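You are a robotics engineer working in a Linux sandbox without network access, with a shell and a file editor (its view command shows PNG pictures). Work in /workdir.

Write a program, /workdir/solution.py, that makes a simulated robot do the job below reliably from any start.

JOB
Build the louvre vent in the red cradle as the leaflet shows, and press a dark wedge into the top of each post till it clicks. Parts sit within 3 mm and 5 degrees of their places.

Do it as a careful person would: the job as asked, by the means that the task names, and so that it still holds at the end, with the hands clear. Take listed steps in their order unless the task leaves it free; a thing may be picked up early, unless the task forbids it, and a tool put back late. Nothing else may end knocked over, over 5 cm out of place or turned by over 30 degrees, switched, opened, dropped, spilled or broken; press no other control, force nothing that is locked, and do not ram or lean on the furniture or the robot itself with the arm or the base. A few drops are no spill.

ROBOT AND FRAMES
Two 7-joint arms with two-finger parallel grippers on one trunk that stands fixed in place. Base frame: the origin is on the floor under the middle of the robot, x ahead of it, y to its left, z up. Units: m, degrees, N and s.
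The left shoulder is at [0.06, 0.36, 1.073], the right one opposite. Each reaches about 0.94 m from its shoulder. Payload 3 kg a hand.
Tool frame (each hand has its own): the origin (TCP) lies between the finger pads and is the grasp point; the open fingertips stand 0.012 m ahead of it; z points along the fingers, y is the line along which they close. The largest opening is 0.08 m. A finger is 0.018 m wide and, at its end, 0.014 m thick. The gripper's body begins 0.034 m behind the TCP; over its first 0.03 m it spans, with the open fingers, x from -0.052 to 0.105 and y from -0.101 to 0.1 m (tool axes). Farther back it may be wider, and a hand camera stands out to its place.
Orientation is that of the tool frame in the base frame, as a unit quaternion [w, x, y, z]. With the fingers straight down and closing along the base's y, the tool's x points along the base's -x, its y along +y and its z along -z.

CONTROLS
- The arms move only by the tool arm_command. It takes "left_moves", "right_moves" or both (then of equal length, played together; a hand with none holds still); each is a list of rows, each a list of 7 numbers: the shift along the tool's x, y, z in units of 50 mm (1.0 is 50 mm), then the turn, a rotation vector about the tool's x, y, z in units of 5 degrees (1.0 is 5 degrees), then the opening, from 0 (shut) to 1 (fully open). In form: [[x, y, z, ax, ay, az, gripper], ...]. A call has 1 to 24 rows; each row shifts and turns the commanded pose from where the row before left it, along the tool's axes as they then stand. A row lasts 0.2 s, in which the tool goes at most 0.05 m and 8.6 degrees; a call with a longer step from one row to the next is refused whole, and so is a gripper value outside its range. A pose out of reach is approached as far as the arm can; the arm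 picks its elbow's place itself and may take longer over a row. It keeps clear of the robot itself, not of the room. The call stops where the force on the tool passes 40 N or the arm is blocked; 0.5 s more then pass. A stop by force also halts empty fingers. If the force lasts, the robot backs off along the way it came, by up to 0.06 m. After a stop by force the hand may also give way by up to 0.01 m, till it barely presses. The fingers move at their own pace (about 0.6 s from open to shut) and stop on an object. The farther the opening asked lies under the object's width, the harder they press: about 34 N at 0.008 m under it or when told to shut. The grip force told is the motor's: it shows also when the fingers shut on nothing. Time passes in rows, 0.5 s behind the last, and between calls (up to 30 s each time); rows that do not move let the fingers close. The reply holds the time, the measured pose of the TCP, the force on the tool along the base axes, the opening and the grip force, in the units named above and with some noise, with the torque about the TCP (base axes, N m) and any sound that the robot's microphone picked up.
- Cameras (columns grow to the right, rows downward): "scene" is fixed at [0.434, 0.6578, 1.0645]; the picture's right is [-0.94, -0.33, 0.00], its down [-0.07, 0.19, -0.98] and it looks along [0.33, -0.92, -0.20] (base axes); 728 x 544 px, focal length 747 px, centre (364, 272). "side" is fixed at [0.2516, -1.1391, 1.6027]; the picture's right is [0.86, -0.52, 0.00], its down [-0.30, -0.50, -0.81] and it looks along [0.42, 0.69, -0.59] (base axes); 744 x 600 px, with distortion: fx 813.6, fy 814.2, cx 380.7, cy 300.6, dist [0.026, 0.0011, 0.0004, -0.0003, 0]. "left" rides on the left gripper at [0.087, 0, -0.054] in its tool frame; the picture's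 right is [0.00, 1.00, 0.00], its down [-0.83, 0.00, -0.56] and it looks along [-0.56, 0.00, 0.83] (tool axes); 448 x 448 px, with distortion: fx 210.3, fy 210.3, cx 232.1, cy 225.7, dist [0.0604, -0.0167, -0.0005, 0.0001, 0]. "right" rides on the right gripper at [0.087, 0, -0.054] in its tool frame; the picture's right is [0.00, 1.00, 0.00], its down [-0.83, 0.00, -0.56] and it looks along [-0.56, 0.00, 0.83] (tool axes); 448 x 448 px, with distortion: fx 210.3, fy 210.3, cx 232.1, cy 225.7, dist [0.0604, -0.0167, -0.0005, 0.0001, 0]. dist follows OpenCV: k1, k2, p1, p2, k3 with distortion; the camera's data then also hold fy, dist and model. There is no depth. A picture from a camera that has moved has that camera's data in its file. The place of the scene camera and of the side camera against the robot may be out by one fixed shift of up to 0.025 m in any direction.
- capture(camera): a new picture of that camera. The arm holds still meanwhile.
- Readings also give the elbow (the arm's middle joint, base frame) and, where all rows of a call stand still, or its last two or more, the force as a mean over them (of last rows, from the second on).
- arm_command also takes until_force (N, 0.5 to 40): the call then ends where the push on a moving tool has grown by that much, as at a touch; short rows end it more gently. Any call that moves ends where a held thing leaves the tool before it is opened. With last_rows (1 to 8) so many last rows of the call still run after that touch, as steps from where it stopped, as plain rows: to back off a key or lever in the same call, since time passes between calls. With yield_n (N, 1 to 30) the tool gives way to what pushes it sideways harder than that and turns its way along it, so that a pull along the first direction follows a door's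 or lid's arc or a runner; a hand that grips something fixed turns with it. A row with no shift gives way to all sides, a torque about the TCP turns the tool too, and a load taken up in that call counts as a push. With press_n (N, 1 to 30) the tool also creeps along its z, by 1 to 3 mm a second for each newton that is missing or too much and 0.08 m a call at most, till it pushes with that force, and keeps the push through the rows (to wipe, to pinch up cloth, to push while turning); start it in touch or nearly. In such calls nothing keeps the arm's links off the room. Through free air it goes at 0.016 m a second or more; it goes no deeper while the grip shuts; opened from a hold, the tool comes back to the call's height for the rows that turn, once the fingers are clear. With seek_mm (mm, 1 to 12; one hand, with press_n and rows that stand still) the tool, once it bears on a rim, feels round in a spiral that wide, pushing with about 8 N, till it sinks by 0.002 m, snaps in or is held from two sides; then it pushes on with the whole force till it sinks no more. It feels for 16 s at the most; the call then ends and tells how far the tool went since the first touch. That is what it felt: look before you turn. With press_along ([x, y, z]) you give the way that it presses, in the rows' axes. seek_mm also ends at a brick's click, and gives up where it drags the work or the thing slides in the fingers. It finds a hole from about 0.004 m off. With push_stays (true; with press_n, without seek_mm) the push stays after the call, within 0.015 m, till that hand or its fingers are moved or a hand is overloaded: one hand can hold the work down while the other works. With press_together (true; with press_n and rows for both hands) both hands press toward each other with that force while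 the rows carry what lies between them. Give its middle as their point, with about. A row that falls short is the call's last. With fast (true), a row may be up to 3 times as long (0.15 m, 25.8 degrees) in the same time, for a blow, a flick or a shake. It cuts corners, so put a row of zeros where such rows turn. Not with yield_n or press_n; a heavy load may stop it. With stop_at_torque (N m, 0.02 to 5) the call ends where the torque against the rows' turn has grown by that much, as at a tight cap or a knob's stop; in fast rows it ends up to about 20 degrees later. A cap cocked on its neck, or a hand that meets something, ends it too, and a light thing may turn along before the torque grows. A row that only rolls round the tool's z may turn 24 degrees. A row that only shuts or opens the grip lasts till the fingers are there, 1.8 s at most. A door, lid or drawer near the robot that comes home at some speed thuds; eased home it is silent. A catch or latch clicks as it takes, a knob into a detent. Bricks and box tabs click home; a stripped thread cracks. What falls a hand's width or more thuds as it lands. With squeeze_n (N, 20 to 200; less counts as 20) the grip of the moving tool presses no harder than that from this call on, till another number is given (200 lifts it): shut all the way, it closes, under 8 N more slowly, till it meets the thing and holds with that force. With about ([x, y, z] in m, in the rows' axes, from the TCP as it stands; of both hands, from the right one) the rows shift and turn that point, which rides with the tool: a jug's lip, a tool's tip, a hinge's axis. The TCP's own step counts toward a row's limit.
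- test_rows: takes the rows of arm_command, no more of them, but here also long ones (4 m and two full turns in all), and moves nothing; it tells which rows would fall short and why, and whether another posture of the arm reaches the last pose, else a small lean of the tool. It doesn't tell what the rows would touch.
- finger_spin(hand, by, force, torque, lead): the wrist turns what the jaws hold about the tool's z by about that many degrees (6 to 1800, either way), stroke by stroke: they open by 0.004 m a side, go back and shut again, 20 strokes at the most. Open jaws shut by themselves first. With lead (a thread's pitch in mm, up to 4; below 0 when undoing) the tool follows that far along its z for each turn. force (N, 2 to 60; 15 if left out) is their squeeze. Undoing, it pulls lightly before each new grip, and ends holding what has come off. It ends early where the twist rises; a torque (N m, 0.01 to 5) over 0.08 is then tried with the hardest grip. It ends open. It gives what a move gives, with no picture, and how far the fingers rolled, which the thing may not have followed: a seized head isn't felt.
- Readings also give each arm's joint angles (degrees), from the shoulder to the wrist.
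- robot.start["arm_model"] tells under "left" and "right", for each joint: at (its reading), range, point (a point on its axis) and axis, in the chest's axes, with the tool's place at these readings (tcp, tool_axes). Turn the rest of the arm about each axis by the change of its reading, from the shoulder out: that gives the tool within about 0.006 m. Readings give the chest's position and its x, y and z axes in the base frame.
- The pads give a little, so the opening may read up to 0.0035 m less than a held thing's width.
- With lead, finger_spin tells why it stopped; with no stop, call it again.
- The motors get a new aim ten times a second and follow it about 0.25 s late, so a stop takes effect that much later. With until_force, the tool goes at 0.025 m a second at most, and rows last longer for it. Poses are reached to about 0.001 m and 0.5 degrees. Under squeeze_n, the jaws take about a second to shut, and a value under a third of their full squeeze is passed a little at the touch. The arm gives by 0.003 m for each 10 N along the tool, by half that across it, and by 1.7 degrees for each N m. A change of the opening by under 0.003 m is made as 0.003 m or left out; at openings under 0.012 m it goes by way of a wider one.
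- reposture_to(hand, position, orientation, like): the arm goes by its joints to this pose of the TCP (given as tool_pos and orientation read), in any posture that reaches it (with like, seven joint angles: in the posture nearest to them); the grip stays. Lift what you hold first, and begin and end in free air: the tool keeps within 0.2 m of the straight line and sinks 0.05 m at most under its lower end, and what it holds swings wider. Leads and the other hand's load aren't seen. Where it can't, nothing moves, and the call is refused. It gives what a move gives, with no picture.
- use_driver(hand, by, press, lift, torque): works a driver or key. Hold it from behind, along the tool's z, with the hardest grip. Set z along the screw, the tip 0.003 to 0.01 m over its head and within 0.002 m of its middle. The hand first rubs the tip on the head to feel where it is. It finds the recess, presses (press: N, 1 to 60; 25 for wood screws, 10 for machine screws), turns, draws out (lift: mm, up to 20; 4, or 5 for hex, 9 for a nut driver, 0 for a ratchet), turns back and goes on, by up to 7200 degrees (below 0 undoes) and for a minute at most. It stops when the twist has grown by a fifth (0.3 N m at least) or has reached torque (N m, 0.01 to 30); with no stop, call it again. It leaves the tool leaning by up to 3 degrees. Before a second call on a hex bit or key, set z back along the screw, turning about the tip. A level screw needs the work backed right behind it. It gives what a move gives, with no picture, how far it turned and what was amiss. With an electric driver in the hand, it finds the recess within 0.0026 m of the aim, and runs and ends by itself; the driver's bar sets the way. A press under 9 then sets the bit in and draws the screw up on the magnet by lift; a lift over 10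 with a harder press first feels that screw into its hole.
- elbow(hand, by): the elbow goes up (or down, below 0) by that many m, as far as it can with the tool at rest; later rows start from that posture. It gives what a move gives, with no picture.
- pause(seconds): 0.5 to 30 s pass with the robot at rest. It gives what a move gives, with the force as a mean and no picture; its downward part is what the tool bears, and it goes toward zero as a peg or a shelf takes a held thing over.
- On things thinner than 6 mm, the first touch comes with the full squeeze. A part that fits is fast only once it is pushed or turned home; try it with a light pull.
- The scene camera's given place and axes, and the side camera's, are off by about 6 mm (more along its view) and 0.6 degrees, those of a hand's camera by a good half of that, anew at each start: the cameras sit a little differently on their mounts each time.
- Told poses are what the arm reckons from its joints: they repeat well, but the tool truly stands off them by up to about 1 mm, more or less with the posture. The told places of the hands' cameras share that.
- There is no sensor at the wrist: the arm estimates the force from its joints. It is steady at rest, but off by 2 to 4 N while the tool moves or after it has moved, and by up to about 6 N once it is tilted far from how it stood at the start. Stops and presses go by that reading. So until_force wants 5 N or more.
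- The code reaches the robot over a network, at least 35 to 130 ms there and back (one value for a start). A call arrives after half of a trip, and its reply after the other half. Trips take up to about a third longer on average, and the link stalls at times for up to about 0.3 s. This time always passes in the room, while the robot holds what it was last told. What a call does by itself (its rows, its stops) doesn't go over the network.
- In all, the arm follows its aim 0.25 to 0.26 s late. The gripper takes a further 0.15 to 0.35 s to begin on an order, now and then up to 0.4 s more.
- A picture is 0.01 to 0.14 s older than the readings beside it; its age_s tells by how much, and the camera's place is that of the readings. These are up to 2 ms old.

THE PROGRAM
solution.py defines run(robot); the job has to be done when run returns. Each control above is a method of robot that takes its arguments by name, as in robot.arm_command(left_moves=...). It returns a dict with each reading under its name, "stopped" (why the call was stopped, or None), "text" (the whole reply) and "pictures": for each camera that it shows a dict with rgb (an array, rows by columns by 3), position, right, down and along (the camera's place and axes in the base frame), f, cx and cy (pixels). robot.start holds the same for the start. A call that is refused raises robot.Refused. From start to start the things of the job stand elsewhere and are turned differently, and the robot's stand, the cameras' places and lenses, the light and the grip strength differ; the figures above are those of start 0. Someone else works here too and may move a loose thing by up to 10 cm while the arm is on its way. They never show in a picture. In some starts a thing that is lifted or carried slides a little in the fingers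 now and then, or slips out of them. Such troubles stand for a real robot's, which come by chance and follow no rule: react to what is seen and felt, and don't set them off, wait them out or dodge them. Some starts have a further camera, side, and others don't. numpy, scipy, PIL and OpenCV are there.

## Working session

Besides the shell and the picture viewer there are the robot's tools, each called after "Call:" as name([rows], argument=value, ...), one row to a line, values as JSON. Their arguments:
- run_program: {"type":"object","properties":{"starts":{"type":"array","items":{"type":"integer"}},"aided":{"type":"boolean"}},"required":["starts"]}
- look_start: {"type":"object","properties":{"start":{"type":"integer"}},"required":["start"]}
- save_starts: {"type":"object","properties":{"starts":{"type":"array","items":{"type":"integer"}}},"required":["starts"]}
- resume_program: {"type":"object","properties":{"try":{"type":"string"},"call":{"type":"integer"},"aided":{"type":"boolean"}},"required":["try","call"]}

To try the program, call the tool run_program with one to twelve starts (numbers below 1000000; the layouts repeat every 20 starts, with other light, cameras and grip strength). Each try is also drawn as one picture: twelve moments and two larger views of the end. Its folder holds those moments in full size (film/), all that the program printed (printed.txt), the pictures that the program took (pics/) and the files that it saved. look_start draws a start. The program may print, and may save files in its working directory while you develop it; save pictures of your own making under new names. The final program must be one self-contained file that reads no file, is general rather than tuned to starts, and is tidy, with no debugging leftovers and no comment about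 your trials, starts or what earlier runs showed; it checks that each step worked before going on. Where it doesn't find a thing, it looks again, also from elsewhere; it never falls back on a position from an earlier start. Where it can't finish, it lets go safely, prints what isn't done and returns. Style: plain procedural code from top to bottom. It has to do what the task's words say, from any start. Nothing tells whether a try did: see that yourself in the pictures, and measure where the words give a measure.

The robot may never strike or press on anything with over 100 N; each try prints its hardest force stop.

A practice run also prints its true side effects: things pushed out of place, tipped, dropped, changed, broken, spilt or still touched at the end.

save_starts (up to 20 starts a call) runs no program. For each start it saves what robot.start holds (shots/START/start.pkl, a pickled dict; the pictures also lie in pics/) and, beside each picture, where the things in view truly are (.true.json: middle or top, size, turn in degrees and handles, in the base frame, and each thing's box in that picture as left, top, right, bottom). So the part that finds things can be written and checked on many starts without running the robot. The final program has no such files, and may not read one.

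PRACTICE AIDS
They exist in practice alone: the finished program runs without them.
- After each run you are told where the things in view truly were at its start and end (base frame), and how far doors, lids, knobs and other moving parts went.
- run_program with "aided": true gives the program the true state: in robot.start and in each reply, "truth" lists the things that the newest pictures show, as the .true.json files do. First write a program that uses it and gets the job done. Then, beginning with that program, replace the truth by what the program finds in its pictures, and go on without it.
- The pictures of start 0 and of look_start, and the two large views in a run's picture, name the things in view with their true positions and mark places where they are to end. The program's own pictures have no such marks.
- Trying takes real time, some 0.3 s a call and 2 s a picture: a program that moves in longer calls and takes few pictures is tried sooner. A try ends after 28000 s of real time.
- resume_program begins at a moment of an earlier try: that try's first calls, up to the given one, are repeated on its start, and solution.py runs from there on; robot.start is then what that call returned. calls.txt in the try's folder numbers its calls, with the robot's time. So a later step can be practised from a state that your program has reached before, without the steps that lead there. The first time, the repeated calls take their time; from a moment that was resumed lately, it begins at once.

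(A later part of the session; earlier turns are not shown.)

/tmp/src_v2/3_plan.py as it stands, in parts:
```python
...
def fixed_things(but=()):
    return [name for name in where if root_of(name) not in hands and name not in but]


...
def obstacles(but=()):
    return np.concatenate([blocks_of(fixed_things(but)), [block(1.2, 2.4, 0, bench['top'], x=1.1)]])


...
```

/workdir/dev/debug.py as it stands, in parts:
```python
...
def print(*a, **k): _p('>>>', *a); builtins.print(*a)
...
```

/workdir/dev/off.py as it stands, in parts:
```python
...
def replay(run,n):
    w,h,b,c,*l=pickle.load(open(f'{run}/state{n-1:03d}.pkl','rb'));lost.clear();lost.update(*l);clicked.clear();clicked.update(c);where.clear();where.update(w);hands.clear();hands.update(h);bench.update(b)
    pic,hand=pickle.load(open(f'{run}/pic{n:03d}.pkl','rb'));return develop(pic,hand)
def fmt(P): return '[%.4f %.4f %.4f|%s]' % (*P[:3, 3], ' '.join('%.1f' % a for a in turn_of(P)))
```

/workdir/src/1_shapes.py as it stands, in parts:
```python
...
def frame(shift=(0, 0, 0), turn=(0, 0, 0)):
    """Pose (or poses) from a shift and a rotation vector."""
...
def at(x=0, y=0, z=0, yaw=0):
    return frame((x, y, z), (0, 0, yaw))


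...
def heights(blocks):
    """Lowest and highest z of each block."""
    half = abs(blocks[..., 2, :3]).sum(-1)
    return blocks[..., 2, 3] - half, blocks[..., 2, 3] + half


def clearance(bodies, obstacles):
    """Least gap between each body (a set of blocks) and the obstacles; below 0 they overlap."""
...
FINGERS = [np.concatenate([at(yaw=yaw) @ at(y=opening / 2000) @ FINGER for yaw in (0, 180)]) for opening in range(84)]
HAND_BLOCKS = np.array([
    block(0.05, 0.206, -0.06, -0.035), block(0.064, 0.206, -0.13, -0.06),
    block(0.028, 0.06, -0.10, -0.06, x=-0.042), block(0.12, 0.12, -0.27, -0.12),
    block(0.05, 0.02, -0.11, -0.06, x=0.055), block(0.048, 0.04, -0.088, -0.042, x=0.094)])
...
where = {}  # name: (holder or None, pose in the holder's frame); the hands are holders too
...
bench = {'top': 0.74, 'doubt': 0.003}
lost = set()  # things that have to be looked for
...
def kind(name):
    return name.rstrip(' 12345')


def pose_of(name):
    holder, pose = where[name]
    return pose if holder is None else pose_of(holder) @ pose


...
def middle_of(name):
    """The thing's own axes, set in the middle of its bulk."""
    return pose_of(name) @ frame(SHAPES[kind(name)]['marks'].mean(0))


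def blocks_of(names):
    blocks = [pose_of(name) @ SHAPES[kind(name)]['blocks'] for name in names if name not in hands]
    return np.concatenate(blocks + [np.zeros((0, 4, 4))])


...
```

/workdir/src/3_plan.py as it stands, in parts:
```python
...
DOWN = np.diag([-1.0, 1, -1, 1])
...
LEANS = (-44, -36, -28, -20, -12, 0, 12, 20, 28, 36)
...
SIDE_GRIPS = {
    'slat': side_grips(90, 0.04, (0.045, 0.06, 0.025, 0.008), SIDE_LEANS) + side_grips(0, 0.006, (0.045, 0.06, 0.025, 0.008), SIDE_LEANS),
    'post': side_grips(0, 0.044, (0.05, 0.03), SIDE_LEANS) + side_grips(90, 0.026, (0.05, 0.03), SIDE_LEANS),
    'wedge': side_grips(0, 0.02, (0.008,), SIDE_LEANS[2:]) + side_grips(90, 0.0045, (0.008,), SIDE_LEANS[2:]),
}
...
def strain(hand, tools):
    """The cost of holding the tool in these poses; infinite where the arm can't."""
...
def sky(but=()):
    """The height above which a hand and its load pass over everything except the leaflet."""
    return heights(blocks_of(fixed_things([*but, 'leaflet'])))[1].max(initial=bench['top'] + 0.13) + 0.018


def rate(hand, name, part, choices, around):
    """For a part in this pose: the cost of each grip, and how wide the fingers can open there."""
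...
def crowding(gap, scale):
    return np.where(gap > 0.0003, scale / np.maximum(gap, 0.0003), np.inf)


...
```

```bash
cd /workdir && cat src/6_job.py; cat dev/conf.py; cat dev/debug.py
```

```text
# ---------------------------------------------------------------- picking up and seating

# Where a wedge is tried: along the pads, where the camera judges its place least well, and across them.
PECKS = sorted(itertools.product((0, 0.0016, -0.0016, 0.0032, -0.0032), (0, 0.0013, -0.0013)),
               key=lambda place: abs(place[0]) + 1.6 * abs(place[1]))


def pick(robot, name, hand, grip):
    """Take a part with this grip, unless it turns out to lie so differently that a new plan is due."""
    giver = where[name][0] if where[name][0] in hands else None
    height, expected = max(sky(), heights(blocks_of([name]))[1].max() + 0.02), pose_of(name)
    if not giver:
        park(robot, other_than(hand))
    hands[hand]['aperture'] = rate(hand, name, expected, [grip], surroundings(name))[1][0]
    travel(robot, hand, raised(hand, expected @ grip[0], height), height)
    for first in (True, False):
        observe(robot, hand, name, anywhere=first)
        distance, angle = miss(pose_of(name), expected)
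        if distance > 0.02 or angle > 15:
            return
        goal = pose_of(name) @ grip[0]
        hover = raised(hand, goal, heights(blocks_of([name]))[1].max() + 0.015)
        if pose_of(hand)[2, 3] - hover[2, 3] < 0.035:
            break
        move(robot, hand, [at(z=0.03) @ hover, hover])
    if clearance(goal @ bulk_of(hand)[None], surroundings(name))[0] < -0.001:
        setbacks.append((hand, goal))
        return
    move(robot, hand, [at(z=0.03) @ goal])
    dip = 0.009 if grip[0][2, 2] > -0.6 else 0
    if creep(robot, hand, [at(z=0.022) @ goal, at(z=-dip) @ goal], 8) and dip:
        move(robot, hand, [at(z=0.0005) @ pose_of(hand)])
    high, opening = (pose_of(hand) - goal)[2, 3], hands[hand]['aperture']
    if high < 0.005:
        set_fingers(robot, hand, 0)
    if abs(hands[hand]['opening'] - grip[1]) > 0.003:
        set_fingers(robot, hand, opening)
        move(robot, hand, [at(z=0.04) @ pose_of(hand)], pace=0.02)
        setbacks.append((hand, goal))
        if where[name][0] is None:
            lose(name)
        raise Trouble(f'the fingers did not get hold of the {kind(name)}')
    goal = at(z=high * (dip > 0)) @ goal
    where[name] = hand, inv(goal) @ pose_of(name)
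    hands[hand]['width'] = grip[1]
    if giver:
        set_fingers(robot, giver, hands[giver]['width'] + 0.02)
        move(robot, giver, [pose_of(giver) @ at(z=-0.14)])
    else:
        move(robot, hand, [at(z=0.01) @ goal, at(z=0.03) @ goal], pace=0.02)


def hold_out(robot, name):
    """Hold a part upright from the side, where the other hand can best take it."""
    hand, held = where[name]
    cost, tool = offering(hand, inv(held))
    if np.isfinite(cost):
        park(robot, other_than(hand))
        travel(robot, hand, tool)
        observe(robot, hand)


def set_down(robot, name):
    """Lay a held part on a free spot of the bench."""
    hand = where[name][0]
    park(robot, other_than(hand))
    spot = seat_pose((free_spots(name) or [('bench', 0)])[0], name)
    tool = at(*pose_of(hand)[:3, 3], swing_and_yaw(pose_of(hand))[1]) @ DOWN
    travel(robot, hand, raised(hand, at(*(spot - tool @ inv(pose_of(hand)) @ middle_of(name))[:2, 3]) @ tool, sky()))
    drop = heights(pose_of(hand) @ bulk_of(hand))[0].min() - bench['top']
    move(robot, hand, [at(z=0.02 - drop) @ pose_of(hand)])
    creep(robot, hand, [at(z=-0.03) @ pose_of(hand)])
    put(name, None, pose_of(name))
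    set_fingers(robot, hand, hands[hand]['width'] + 0.02)
    move(robot, hand, [raised(hand, pose_of(hand), sky())], pace=0.025)


def viewpoint(hand, tool):
    """A pose near the tool's goal from which the hand's camera sees both ends of the cradle past a held rail."""
    eye, bulk, around, cradle = hands[hand]['eye'], bulk_of(hand), obstacles(), pose_of('cradle')
    marks = SHAPES['cradle']['marks']
    ends = moved(cradle, np.concatenate([marks[marks[:, 0] > 0.12], marks[marks[:, 0] < -0.12]]))
    best = -np.inf, tool
    for yaw, x, y, z in itertools.product((0, 90, -90), (-0.04, 0, 0.04, 0.08), (0, -0.14, 0.14), (0, 0.05)):
        pose = cradle @ at(yaw=yaw) @ inv(cradle) @ tool
        pose = raised(hand, frame((pose @ (x, y, 0, 0))[:3] * (1, 1, 0)) @ pose, sky() + z)
        local = moved(inv(pose @ eye), ends)
        seen = abs(local[:, :2]).max(1) < 0.92 * local[:, 2]
        seen &= ~hidden((pose @ eye)[:3, 3], ends, np.concatenate([pose @ bulk, around]))
        shares = [end.mean() for end in np.array_split(seen, 2)]
        worth = min(shares) + sum(shares) / 4 - abs(y) - 2 * z - abs(x) - 0.05 * strain(hand, pose)
        if worth > best[0] and clearance(pose @ bulk[None], around)[0] > 0.012:
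            best = worth, pose
    return best[1]


def feel(robot, hand):
    """Feel round for the hole with the part bearing on its rim."""
    down = (-pose_of(hand)[2, :3]).tolist()
    return note(robot.arm_command(**{hand + '_moves': [[0] * 7] * 5}, press_n=10, seek_mm=3, press_along=down))


def peck(robot, hand, goal, depth):
    """Try a wedge on its slot at place after place, since feeling round would turn it in the fingers; whether it went in."""
    across = goal[:3, 1]
    for forth, aside in PECKS:
        aim = frame(forth * np.cross(across, (0, 0, 1)) + aside * across) @ goal
        rise = max(0.001, depth + 0.008 - (pose_of(hand) - goal)[2, 3])
        creep(robot, hand, [at(z=rise) @ pose_of(hand), at(z=depth + 0.008) @ aim, at(z=0.004) @ aim], 6)
        if (pose_of(hand) - goal)[2, 3] < 0.007:
            return True
    return False


def clicked_since(count):
    return any('snap' in sound or 'click' in sound for sound in sounds[count:])


def press_home(robot, hand, since):
    """Press straight down, harder each time, till there is a click."""
    floor = at(z=-0.02) @ pose_of(hand)
    for force in (20, 28, 36):
        if not clicked_since(since):
            follow(robot, hand, [floor], pace=0.002, until_force=force)


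def insert(robot, name, seat, twin, final):
    """Set the held part into a seat and keep hold of it. False if so much has changed that a new plan is due."""
    (hand, held), holder, expected = where[name], seat[0], seat_pose(seat, name)
    depth = 0 if holder == 'bench' else SEATS[kind(holder), kind(name)][1]

    def tool(lift):
        return at(z=lift) @ seat_pose(seat, name) @ twin @ inv(where[name][1])

    def changed():
        distance, angle = miss(inv(where[name][1]), inv(held))
        return miss(seat_pose(seat, name), expected)[0] > 0.02 or distance > 0.006 or angle > 6

    park(robot, other_than(hand))
    travel(robot, hand, viewpoint(hand, tool(0)) if 'rail' in name else raised(hand, tool(0), sky()))
    observe(robot, hand, holder, anywhere=True)
    if changed():
        return False
    if 'rail' in name:
        travel(robot, hand, tool(depth + 0.022))
    elif pose_of(hand)[2, 3] > tool(depth + 0.04)[2, 3]:
        move(robot, hand, [at(z=pose_of(hand)[2, 3] - tool(0)[2, 3] - 0.005) @ tool(0), tool(depth + 0.022)])
    for _ in range(3):
        observe(robot, hand, holder)
        if changed():
            return False
        if kind(name) == 'wedge' and depth:
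            since, entered = len(sounds), peck(robot, hand, tool(0), depth)
            if entered and final:
                press_home(robot, hand, since)
            if entered and clicked_since(since):
                clicked.add(name)
            if name in clicked or entered and not final:
                return True
        else:
            creep(robot, hand, [tool(depth + 0.012), tool(-0.003)])
            if (pose_of(hand) - tool(0))[2, 3] > 0.004 and depth:
                feel(robot, hand)
            observe(robot, hand)
            high = (pose_of(name) - seat_pose(seat, name))[2, 3]
            if high < 0.004 and miss(pose_of(name), seat_pose(seat, name) @ twin)[0] < 0.008:
                return True
        rise = np.clip((tool(depth + 0.022) - pose_of(hand))[2, 3], 0.02, 0.06)
        move(robot, hand, [at(z=rise) @ pose_of(hand)], pace=0.02)
    setbacks.append((hand, tool(0)))
    raise Trouble(f'the {kind(name)} does not go into its seat')


def release(robot, name, seat, twin, opening):
    hand = where[name][0]
    put(name, None if seat[0] == 'bench' else seat[0], seat_pose(seat, name) @ twin)
    set_fingers(robot, hand, opening)
    move(robot, hand, [at(z=0.035) @ pose_of(hand)], pace=0.025)
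    observe(robot, hand, name)


def is_in(name, seat):
    """Whether a part, as last seen, is well within its tolerance of the seat."""
    if where[name][0] != seat[0]:
        return False
    middle = frame(SHAPES[kind(name)]['marks'].mean(0))
    distance, angle = min((miss(middle_of(name), seat_pose(seat, name) @ twin @ middle) for twin in SYMMETRY),
                          key=lambda pair: pair[1])
    if kind(name) == 'wedge':
        return distance < 0.012
    return distance < 0.0028 and angle < (1.5 if 'rail' in name else 4.5)


def sits(name, seat):
    return is_in(name, seat) and (kind(name) != 'wedge' or name in clicked)


def room_for(name, goal):
    """A racked post that keeps the hands from a loose part, and a spot on the bench where it would not."""
    for post in [other for other in family('rack') if kind(other) == 'post']:
        place = where[post]
        for spot in free_spots(post):
            put(post, None, seat_pose(spot, post))
            helps = np.isfinite(best_grip(name, goal)[0])
            where[post] = place
            if helps:
                return post, spot


def advance(robot, name, goal):
    """Do the next thing that brings a part nearer to its goal seat."""
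    if where[name][0] in hands:
        cost, seat, twin, opening = best_seat(name, goal)
        if np.isfinite(cost):
            if insert(robot, name, seat, twin, seat == goal):
                release(robot, name, seat, twin, opening)
            return
        if kind(name) in SIDE_GRIPS and inv(where[name][1])[2, 2] > -0.6:
            hold_out(robot, name)
    cost, hand, grip = best_grip(name, goal)
    if np.isfinite(cost):
        return pick(robot, name, hand, grip)
    if where[name][0] in hands:
        set_down(robot, name)
    elif detour := goal[0] != 'bench' and room_for(name, goal):
        for _ in range(5):
            if where[detour[0]][0] is not None:
                advance(robot, *detour)
        return
    if where[name][0] is None:
        lose(name)
    raise Trouble(f'no arm can bring the {kind(name)} to its seat')


# ---------------------------------------------------------------- the job

STEPS = [('cradle', 'bottom rail'), ('bottom rail', 'slat'), ('bottom rail', 'post'),
         ('bottom rail', 'top rail'), ('top rail', 'wedge')]


def unfilled(holder, part):
    """The holder's seats for this kind of part that are not yet filled, and the parts that are left for them."""
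    seats = [(holder, i) for i in range(len(SEATS[holder, part][0]))]
    parts = [name for name in where if kind(name) == part]
    return ([seat for seat in seats if not any(sits(name, seat) for name in parts)],
            [name for name in parts if not any(sits(name, seat) for seat in seats)])


def next_task(goals, parts):
    """The part and the seat to work on: the seat that is hardest to reach, and a loose part before a racked one."""
    options = [min((best_grip(name, goal)[0] - 30 * (where[name][0] is None), name, goal) for name in parts) for goal in goals]
    return max(options)[1:]


def fill(robot, holder, part):
    """Fill all the holder's seats for this kind of part, hop by hop, and see that each part sits."""
    task, troubles, shaken = None, 0, False
    for _ in range(80):
        try:
            if shaken:
                shaken = False
                back_off(robot)
            for thing in sorted(lost, key=lambda thing: thing not in FIXTURES):
                find(robot, thing, near=(pose_of(thing), 0.4, 85 if thing in FIXTURES else 180))
            goals, parts = unfilled(holder, part)
            if not goals:
                return
            if task is None or task[0] in clicked or task[1] not in goals:
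                task = next_task(goals, parts)
            advance(robot, *task)
        except Trouble as trouble:
            print(trouble)
            troubles, shaken = troubles + 1, True
            if not any(load_of(hand) for hand in hands):
                task = None
            if troubles > 10:
                break
    raise Trouble(f'the {part} does not come to sit')


def run(robot):
    start = robot.start
    for hand in ('left', 'right'):
        chest = np.array(start['chest position']) + np.array(start['arm_model'][hand]['point'][1]) @ start['chest axes']
        hands[hand] = {'shoulder': chest, 'aperture': 0.08, 'mount': np.eye(4), 'green': np.zeros(3),
                       'home': list(start[hand + '_joint angles'])}
    note(start)
    steps = list(STEPS)
    try:
        survey(robot)
        while steps:
            fill(robot, *steps[0])
            del steps[0]
        print('The vent is built.')
    except (Trouble, robot.Refused) as trouble:
        print(f'Not done, because {trouble}:', ', '.join(f'{part} on {holder}' for holder, part in steps))
    for hand in sorted(hands, key=load_of, reverse=True):
        try:
            for name in load_of(hand):
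                set_down(robot, name)
            park(robot, hand)
        except (Trouble, robot.Refused) as trouble:
            print(trouble)

DROP = {}; MAXDROPS = 4; DROPROWS = (3, 8); SEED = 0


# ================= development only
import os, pickle, time, copy, traceback
_log = open('log.txt', 'w') if os.path.basename(os.getcwd()) != 'workdir' else None
import builtins
def _p(*a): builtins.print(*a, file=_log, flush=True)
def print(*a, **k): _p('>>>', *a); builtins.print(*a)
_S = {'n': 0, 't': 0, 'call': 0}
def _fmt(P): return '[%.4f %.4f %.4f|%s]' % (*P[:3, 3], ' '.join('%.1f' % a for a in turn_of(P)))
def _wrap(name, after=None, before=None):
    f = globals()[name]
    def g(*a, **k):
        if before: before(*a, **k)
        r = f(*a, **k)
        if after: after(r, *a, **k)
        return r
    globals()[name] = g
def _overlay(v, sc=2):
    im = np.uint8(np.clip(np.maximum(v['light'],0)**(1/2.2), 0, 255))[..., ::-1]
    im = cv2.resize(im, None, fx=sc, fy=sc, interpolation=cv2.INTER_CUBIC)
    names = [n for n in where if n not in hands]
    if names:
        marks, n, l = outline(v, model_of(names), np.eye(4)); ok = v['distance'][(direction_of(n), *cells(v, pixels(v, marks)))] < 1.2
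        for p, o in zip(pixels(v, marks).T, ok): cv2.circle(im, tuple(np.round((p + .5) * sc - .5).astype(int)), 1, (0, 255, 255) if o else (255, 0, 255), -1)
    return im
def _flush():
    if _S.get('view') is not None:
        cv2.imwrite('v%03d.jpg' % _S['vn'], _overlay(_S['view']), [cv2.IMWRITE_JPEG_QUALITY, 88]); _S['view'] = None
class _Robot:
    def __init__(self, r): self.r = r; self.start = r.start; self.Refused = r.Refused
    def drop(self, k):
        hand, left = _S['drop']; rows = k.get(hand + '_moves')
        if rows is None or not load_of(hand): return None
        if 'until_force' in k or 'press_n' in k: _S['drop'] = None; return None
        if left >= len(rows): _S['drop'] = hand, left - len(rows); return None
        _S['drop'] = None; wide = min(1, (hands[hand]['width'] + .008) / .08)
        r = self.r.arm_command(**{hand + '_moves': rows[:left] + [[0] * 6 + [wide]] * 4})
        r = self.r.arm_command(**{hand + '_moves': [[0] * 7]}); _p('>>> TESTDROP', load_of(hand), r[hand + '_tool_pos'])
        return r
    def __getattr__(self, n):
        def call(**k):
            if n != 'test_rows': _flush()
            _S['call'] += 1
            pickle.dump((where, hands, bench, clicked, lost), open('state%03d.pkl' % (_S['call'] - 1), 'wb')) if n == 'capture' else None
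            r = self.drop(k) if n == 'arm_command' and _S.get('drop') else None
            if r is None: r = getattr(self.r, n)(**k)
            _S['t'] = r.get('t', _S['t']); _S['reply'] = r
            if r.get('heard'): _p('      HEARD', r['heard'])
            if n == 'capture':
                _S['pic'] = {a: b for a, b in r['pictures'][k['camera']].items()}
                if r.get('truth') is not None: pickle.dump(r['truth'], open('truth%03d.pkl' % _S['call'], 'wb'))
            return r
        return call
def _look(v, robot, hand):
    _S['view'] = v; _S['vn'] = _S['call']; _p('   look', _S['call'], hand, 't=%.0f' % _S['t'], 'faint %.0f' % v['faint'])
    pickle.dump((_S['pic'], hand), open('pic%03d.pkl' % _S['call'], 'wb'))
_wrap('look', _look)
def _bf0(view, name, *a): _S['before'] = pose_of(name)
def _bf(r, view, name, pivot, spreads):
    if _S.get('quiet'): return
    pivot = np.broadcast_to(pivot, (len(spreads), 4, 4))[0]
    D = inv(pivot) @ pose_of(name) @ inv(_S['before']) @ pivot; m = model_of(shown(name)); e, l, _ = edge_support(view, m, np.eye(4))
    _p('     fit %-11s %.2f (e%.2f c%.2f L%d) d %s mm %s deg' % (name, r, e, colour_support(view, m, np.eye(4)), l, np.round(D[:3, 3] * 1e3, 1), np.round(turn_of(D), 1)))
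_wrap('best_fit', _bf, _bf0)
_wrap('discover', lambda r, view, name, *a: (_S.update(quiet=0), _p('     discover', name, view['hand'], '%.2f' % r[0], _fmt(r[1]))), lambda *a: _S.update(quiet=1))
_wrap('locate', lambda r, view, name, *a: _p('     locate', name, '%.2f' % r[0], r[1][0]))
_wrap('find', None, lambda robot, name, *a, **k: _p('FIND', _S['call'], name))
def _weu0(view, name): _S['z0'] = pose_of(name)[:3, 2]; _S['shares'] = []
_wrap('edge_support', lambda r, *a: _S.get('shares', []).append(round(float(r[0]), 2)))
_wrap('which_end_up', lambda r, view, name: _S['shares'] and _p('     end_up', _S['shares'], round(end_for_end[name], 2), 'FLIP' if pose_of(name)[:3, 2] @ _S['z0'] < 0 else ''), _weu0)
def _follow(r, robot, hand, poses, **k):
    if r['stopped'] or 'until_force' in k or miss(pose_of(hand), poses[-1])[0] > .002:
        _p('    follow', _S['call'], hand, 'err', np.round((pose_of(hand) - poses[-1])[:3, 3] * 1e3, 1), np.round(turn_of(pose_of(hand) @ inv(poses[-1])), 1), 'F', hands[hand]['force'], 'o', hands[hand]['opening'], 'TOUCH' if 'as was asked' in str(r['stopped']) else (r['stopped'] or '')[:150])
_wrap('follow', _follow)
_wrap('travel', lambda r, robot, hand, goal, *a: _p('    travel', _S['call'], hand, np.round(goal[:3, 3], 3), 'q', _S['reply'][hand + '_joint angles'], 'est', np.round(posture(hand, pose_of(hand)), 3)))
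_wrap('pick', None, lambda robot, name, hand, grip: _p('PICK', _S['call'], 't=%.0f' % _S['t'], name, hand, 'w%.0f lean %.0f x%.0f' % (grip[1] * 1e3, np.degrees(np.arctan2(grip[0][2, 0], -grip[0][2, 2])), grip[0][0, 3] * 1e3), 'z%.0f' % (grip[0][2, 3] * 1e3), _fmt(pose_of(name))))
_wrap('confirm', lambda r, *a: _p('     confirm %.2f' % r, _fmt(pose_of(a[1]))))
_wrap('set_down', None, lambda robot, name: _p('SETDOWN', name))
_wrap('insert', None, lambda robot, name, seat, *a: _p('INSERT', _S['call'], 't=%.0f' % _S['t'], name, seat))
_wrap('feel', lambda r, robot, hand, *a: _p('    feel', np.round((pose_of(hand) - _S['f0'])[:3, 3] * 1e3, 1), 'F', hands[hand]['force'], (r['stopped'] or '').split(': ', 1)[-1][:60]), lambda robot, hand, *a: _S.update(f0=pose_of(hand)))
_wrap('set_fingers', lambda r, robot, hand, a: _p('    fingers', hand, a, '->', hands[hand]['opening'], r[hand + '_gripper_force'], hands[hand]['force']))
_wrap('calibrate', lambda r, v: _p('     calibrate', r, _fmt(hands[v['hand']]['mount']), hands[v['hand']]['green']))
def _arm(r, robot, hand, a):
    if a == 0 and _S.get('picking') and _S['drops'] < MAXDROPS and _S['rng'].random() < DROP.get(kind(_S['picking']), 0):
        _S['drop'] = hand, int(_S['rng'].integers(*DROPROWS)); _S['drops'] += 1
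_wrap('set_fingers', _arm)
_wrap('pick', None, lambda robot, name, *a: _S.update(picking=name))
_run = run
def run(robot):
    np.set_printoptions(suppress=True, linewidth=200); t = time.time()
    _S.update(drops=0, rng=np.random.default_rng(SEED + int(robot.start['pictures']['left']['rgb'][::50, ::50].sum())))
    try: _run(_Robot(robot))
    except Exception: print(traceback.format_exc())
    _flush()
    for n in where: _p('  END', n, where[n][0], _fmt(middle_of(n)) if n not in hands else '')
    _p('robot time %.0f real %.0f cpu %.0f calls %d' % (_S['t'], time.time() - t, time.process_time(), _S['call']))
```

```bash
cd /workdir && ls runs | tail -12; cat dev/brief.sh; dev/brief.sh 017_start49 | tail -30; cat dev/off.py; cat dev/mc.py
```

```text
016_start47
016_start51
016_start55
016_start58
017_start38
017_start43
017_start45
017_start48
017_start49
017_start58
017_start63
017_start65
#!/bin/bash
# one line per hop
awk '/^PICK/{printf "\n%s %s%s %s %s %s%s",$2,$4,$5,substr($6,1,1),$7,$8,$9;next}
/^INSERT/{printf " >%s%s",$(NF-1),$NF;next}
/feel/{printf " feel%s",substr($0,index($0,"["),index($0,"]")-index($0,"[")+1);next}
/TOUCH/{s=substr($0,index($0,"[")+1);s=substr(s,1,index(s,"]")-1);n=split(s,a," ");printf " T%s",a[3];next}
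/HEARD/{printf " *%s*",$2;next}
/^>>>/{printf "\n%s",$0;next}
/^robot time/{printf "\n%s\n",$0}' $1/log.txt | tr -s ' '
"""offline helpers"""
import pickle,sys,time,glob,json
for _f in sorted(glob.glob('/workdir/src/[1-9]_*.py')): exec(compile(open(_f).read(),_f,'exec'))
np.set_printoptions(precision=2,suppress=True,linewidth=200)
def setup(st):
    where.clear()
    for h in('left','right'):
        q=st[h+'_orientation'];T=frame(st[h+'_tool_pos']);T[:3,:3]=Rotation.from_quat(q[1:]+q[:1]).as_matrix()
        where[h]=None,T;hands[h]=dict(opening=st[h+'_opening'],mount=np.eye(4),green=np.zeros(3),shoulder=np.array([.06,.36 if h=='left' else -.36,1.073]))
NAMES={'red vent cradle':'cradle','dark bottom rail':'bottom rail','light top rail':'top rail','pale slat':'slat','tenoned post':'post','dark wedge':'wedge','slat rack':'rack'}
def truth_of(s):
    T={}
    for k in(s%20,s%20+100):
        for f in glob.glob(f'/workdir/shots/{k}/pics/*.true.json'):
            for t in json.load(open(f))['things']: T[(t['name'],tuple(np.round(t['centre'],2)))]=t
    out=[]
    for t in T.values():
        if not any(t['name']==u['name'] and norm(np.subtract(t['centre'],u['centre']))<.015 for u in out): out.append(t)
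    return out
def world_from(things,flip=0):
    lying=[]
    for t in things:
        k=NAMES.get(t['name']) or ('leaflet' if 'leaflet' in t['name'] else None)
        if k in('cradle','rack','bottom rail','top rail'): where[k]=None,at(*t['centre'][:2],t['centre'][2]-t['size'][2]/2,t['yaw'])
        if k=='leaflet': where[k]=None,at(*t['centre'][:2],.74,t['yaw'])@at(y=-.0965)
        if k=='post' and t['tilt']>20: lying.append(t)
    for k in('slat','post','wedge'):
        for i,seat in enumerate(SEATS['rack',k][0]):
            P=pose_of('rack')@seat
            if k!='post' or any(t['name']=='tenoned post' and t['tilt']<20 and norm(P[:2,3]-t['centre'][:2])<.02 for t in things): where[f'{k} {i+1}']='rack',seat
    return lying
def overlay(v,names,sc=2):
    im=np.uint8(np.clip(np.maximum(v['light'],0)**(1/2.2),0,255))[...,::-1];im=cv2.resize(im,None,fx=sc,fy=sc,interpolation=cv2.INTER_CUBIC)
    names=[n for n in names if n not in hands]
    if names:
        marks,n,l=outline(v,model_of(names),np.eye(4));ok=v['distance'][(direction_of(n),*cells(v,pixels(v,marks)))]<1.2
        for p,o in zip(pixels(v,marks).T,ok): cv2.circle(im,tuple(np.round((p+.5)*sc-.5).astype(int)),0 if sc<3 else 1,(0,255,255) if o else (255,0,255),-1)
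    return im
def replay(run,n):
    w,h,b,c,*l=pickle.load(open(f'{run}/state{n-1:03d}.pkl','rb'));lost.clear();lost.update(*l);clicked.clear();clicked.update(c);where.clear();where.update(w);hands.clear();hands.update(h);bench.update(b)
    pic,hand=pickle.load(open(f'{run}/pic{n:03d}.pkl','rb'));return develop(pic,hand)
def fmt(P): return '[%.4f %.4f %.4f|%s]' % (*P[:3, 3], ' '.join('%.1f' % a for a in turn_of(P)))
# mc.py part n layouts... : how often a dropped part can be taken again
exec(open('/workdir/dev/off.py').read())
import collections
part=sys.argv[1];N=int(sys.argv[2]);rng=np.random.default_rng(1);tally=collections.defaultdict(list);bad=[]
def stage(s,part):
    st=pickle.load(open(f'/workdir/shots/{s}/start.pkl','rb'));setup(st);lying=world_from(truth_of(s))
    if 'leaflet' not in where: where['leaflet']=None,at(1.0,-.15,.74,-90)@at(y=-.0965)
    for i in (1,2):
        if f'post {i}' not in where: where[f'post {i}']='rack',SEATS['rack','post'][0][i-1]
    for holder,k in STEPS:
        parts=[n for n in where if kind(n)==k];order=rng.permutation(len(parts))
        seats=sorted(range(len(parts)),key=lambda j:-min(norm(seat_pose((holder,j),k)[:2,3]-hands[h]['shoulder'][:2]) for h in hands))
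        for j,i in zip(seats,order):
            if k==part and j==seats[-1]: return parts[i],(holder,j)
            put(parts[i],holder,seat_pose((holder,j),parts[i]))
def sample(name):
    c=middle_of(name)[:2,3];around=obstacles([name]);top=pose_of('rack')[2,3]+.0287
    while True:
        mode=rng.choice(['flat','edge','lean'],p=[.55,.3,.15] if part=='slat' else [.6,.25,.15] if part=='post' else [.9,.1,0])
        r=abs(rng.normal(.05,.04));a=rng.uniform(0,6.283);p=c+r*np.array([np.cos(a),np.sin(a)])
        flat,edge={'slat':((90,0,0),(0,90,0)),'post':((0,90,0),(90,0,0)),'wedge':((0,86.3,0),(90,0,0))}[part]
        R=frame(turn=edge if mode=='edge' else np.array(flat)*(rng.uniform(.6,.85) if mode=='lean' else 1))
        where[name]=None,at(yaw=rng.uniform(0,360))@R;where[name]=None,at(*(p-middle_of(name)[:2,3]))@pose_of(name)
        low=heights(blocks_of([name]))[0].min();on=hidden(np.array([.8,0,50]),np.array([[*p,top-.004]]),blocks_of(['rack']))[0]
        if on and mode=='lean': continue
        where[name]=None,at(z=(top if on else .74)-low+.0002)@pose_of(name)
        if clearance(blocks_of([name])[None],around)[0]<0: continue
        if mode=='lean' and clearance(blocks_of([name])[None],around[:-1])[0]>.004: continue
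        return mode+(' rack' if on else ' bench')
if __name__=='__main__':
  for s in map(int,sys.argv[3:]):
    for _ in range(N):
        name,goal=stage(s,part);m=sample(name);c,h,g=best_grip(name,goal);tally[m].append(np.isfinite(c))
        if not np.isfinite(c):
            q=(inv(pose_of('rack'))@middle_of(name))[:2,3];bad.append((s,m,dict(where),name,goal));print(s,m,np.round(middle_of(name)[:2,3],2),'in rack',np.round(q,2),'dir',round(np.degrees(np.arctan2(pose_of(name)[1,2],pose_of(name)[0,2]))%180))
  print({k:'%d/%d'%(sum(v),len(v)) for k,v in tally.items()});pickle.dump(bad,open(f'/tmp/bad_{part}_{sys.argv[3]}.pkl','wb'))awk: fatal: cannot open file `017_start49/log.txt' for reading: No such file or directory
```

View /workdir/runs/017_start49/film.png

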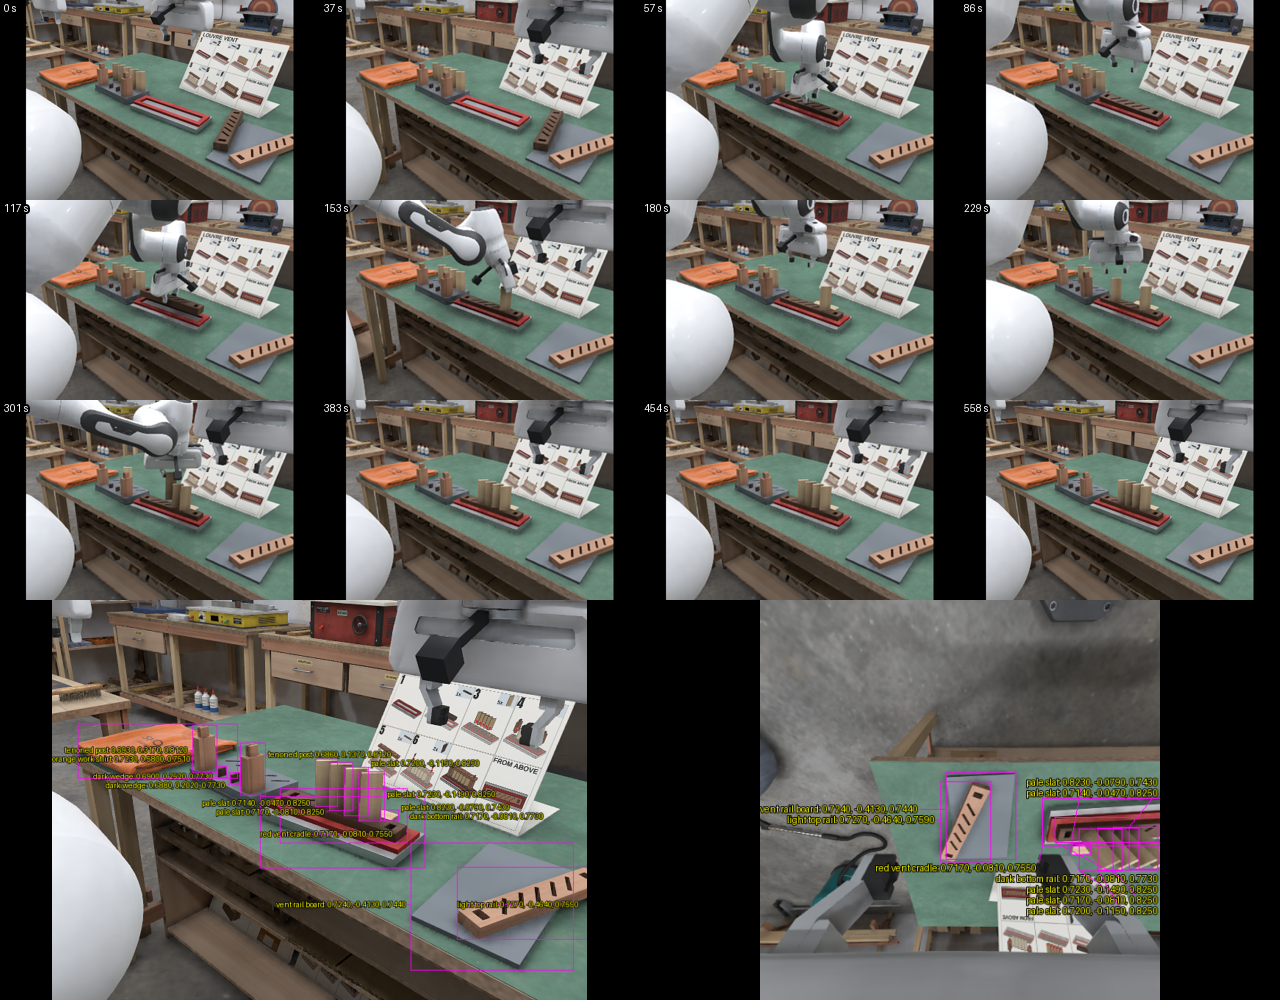

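```bash
cd /workdir && cat >> src/3_plan.py <<'EOF'


def best_slide(name):
    """For a loose part that no grip reaches: a hand, its opening, and the way of its tool that draws the part to where one does."""
    part, centre, around = pose_of(name), at(*middle_of(name)[:3, 3]), blocks_of(fixed_things([name]))
    opening = 0 if kind(name) == 'wedge' else 30
    bulk, yaw = np.concatenate([FINGERS[opening], HAND_BLOCKS]), np.degrees(np.arctan2(part[1, 2], part[0, 2]))
    tools = np.array([centre @ at(yaw=yaw + flip) @ DOWN @ frame(turn=(0, lean, 0)) for flip in (90, -90) for lean in LEANS])
    tools[:, 2, 3] += centre[2, 3] + 0.003 - heights(tools[:, None] @ bulk)[0].min(1)
    best = np.inf, None
    for x, y, turn in itertools.product(np.arange(-4, 3) * 0.03, np.arange(-6, 7) * 0.04, (0, 40, -40, 80, -80)):
        share = np.linspace(0, 1, 13)[:, None]
        way = centre @ frame(share * (x, y, 0), share * (0, 0, turn)) @ inv(centre)
        gaps = clearance(way[:, None] @ blocks_of([name]), around)
        cost = 30 * np.hypot(x, y) + abs(turn) / 30
        if cost > best[0] or gaps.min() < min(gaps[0] - 0.0005, 0.004) or gaps[-1] < 0.01:
            continue
        cost += min(rate(hand, name, way[-1] @ part, SIDE_GRIPS[kind(name)], obstacles([name]))[0].min() for hand in hands)
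        for hand, tool in itertools.product(hands, tools):
            total = cost + max(strain(hand, way @ tool).max(), strain(hand, at(z=sky() - bench['top']) @ tool))
            if total < best[0]:
                total += crowding(clearance(way[:, None] @ tool @ bulk, around).min(), 0.01)
                best = min(best, (total, (hand, opening / 1000, way @ tool)), key=lambda option: option[0])
    return best[1]
EOF
cat > dev/s1.py <<'EOF'
exec(open('/workdir/dev/off.py').read())
for run,name in (('017_start49',None),('011_start20',None)):
    n=int(sorted(glob.glob(f'/workdir/runs/{run}/pic[0-9]*.pkl'))[-1][-7:-4]);replay('/workdir/runs/'+run,n)
    for k in where:
        if kind(k)=='slat' and where[k][0] is None: name=k
    print(run,name,fmt(middle_of(name)),lost);lost.clear()
    if run=='017_start49': pass
    t=time.time();r=best_slide(name);print(time.time()-t, r and (r[0],fmt(r[2][0]),fmt(r[2][-1])))
EOF
python3 dev/s1.py; dev/brief.sh runs/017_start49 | tail -22
```

```text
017_start49 slat 5 [0.8231 -0.0784 0.7413|7.4 -123.7 -123.8] {'slat 5'}
1.917144775390625 ('right', '[0.8231 -0.0784 0.7579|-178.0 -10.7 -18.7]', '[0.8531 -0.2384 0.7579|168.4 -50.1 17.7]')
011_start20 slat 2 [0.8193 0.0060 0.7751|46.0 -26.1 -49.8] set()
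1.5168712139129639 None
>>> the bottom rail has slipped out of the fingers
40 bottomrail r w44 lean15
44 bottomrail r w44 lean0 >('cradle',0) T4.3
61 slat1 l w6 lean-20 >rail',0) T16.2 feel[ -0.5 -1.2 -13. ]
78 slat5 r w40 lean-28 >rail',1) *thud*
>>> the slat has slipped out of the fingers
93 slat4 l w40 lean0 >rail',4) T15.3 feel[ -1.4 -0.2 -13.6]
109 slat4 r w40 lean0 >rail',1) T18. feel[ 0. 1.5 -13.6]
127 slat2 l w40 lean-20 >rail',2) T4.4
144 slat3 l w40 lean0 >rail',3) T2.7
>>> no arm can bring the slat to its seat
>>> no arm can bring the slat to its seat
>>> no arm can bring the slat to its seat
>>> no arm can bring the slat to its seat
>>> no arm can bring the slat to its seat
>>> no arm can bring the slat to its seat
>>> no arm can bring the slat to its seat
>>> no arm can bring the slat to its seat
>>> no arm can bring the slat to its seat
>>> no arm can bring the slat to its seat
>>> Not done, because the slat does not come to sit: slat on bottom rail, post on bottom rail, top rail on bottom rail, wedge on top rail
robot time 558 real 801 cpu 178 calls 233
```

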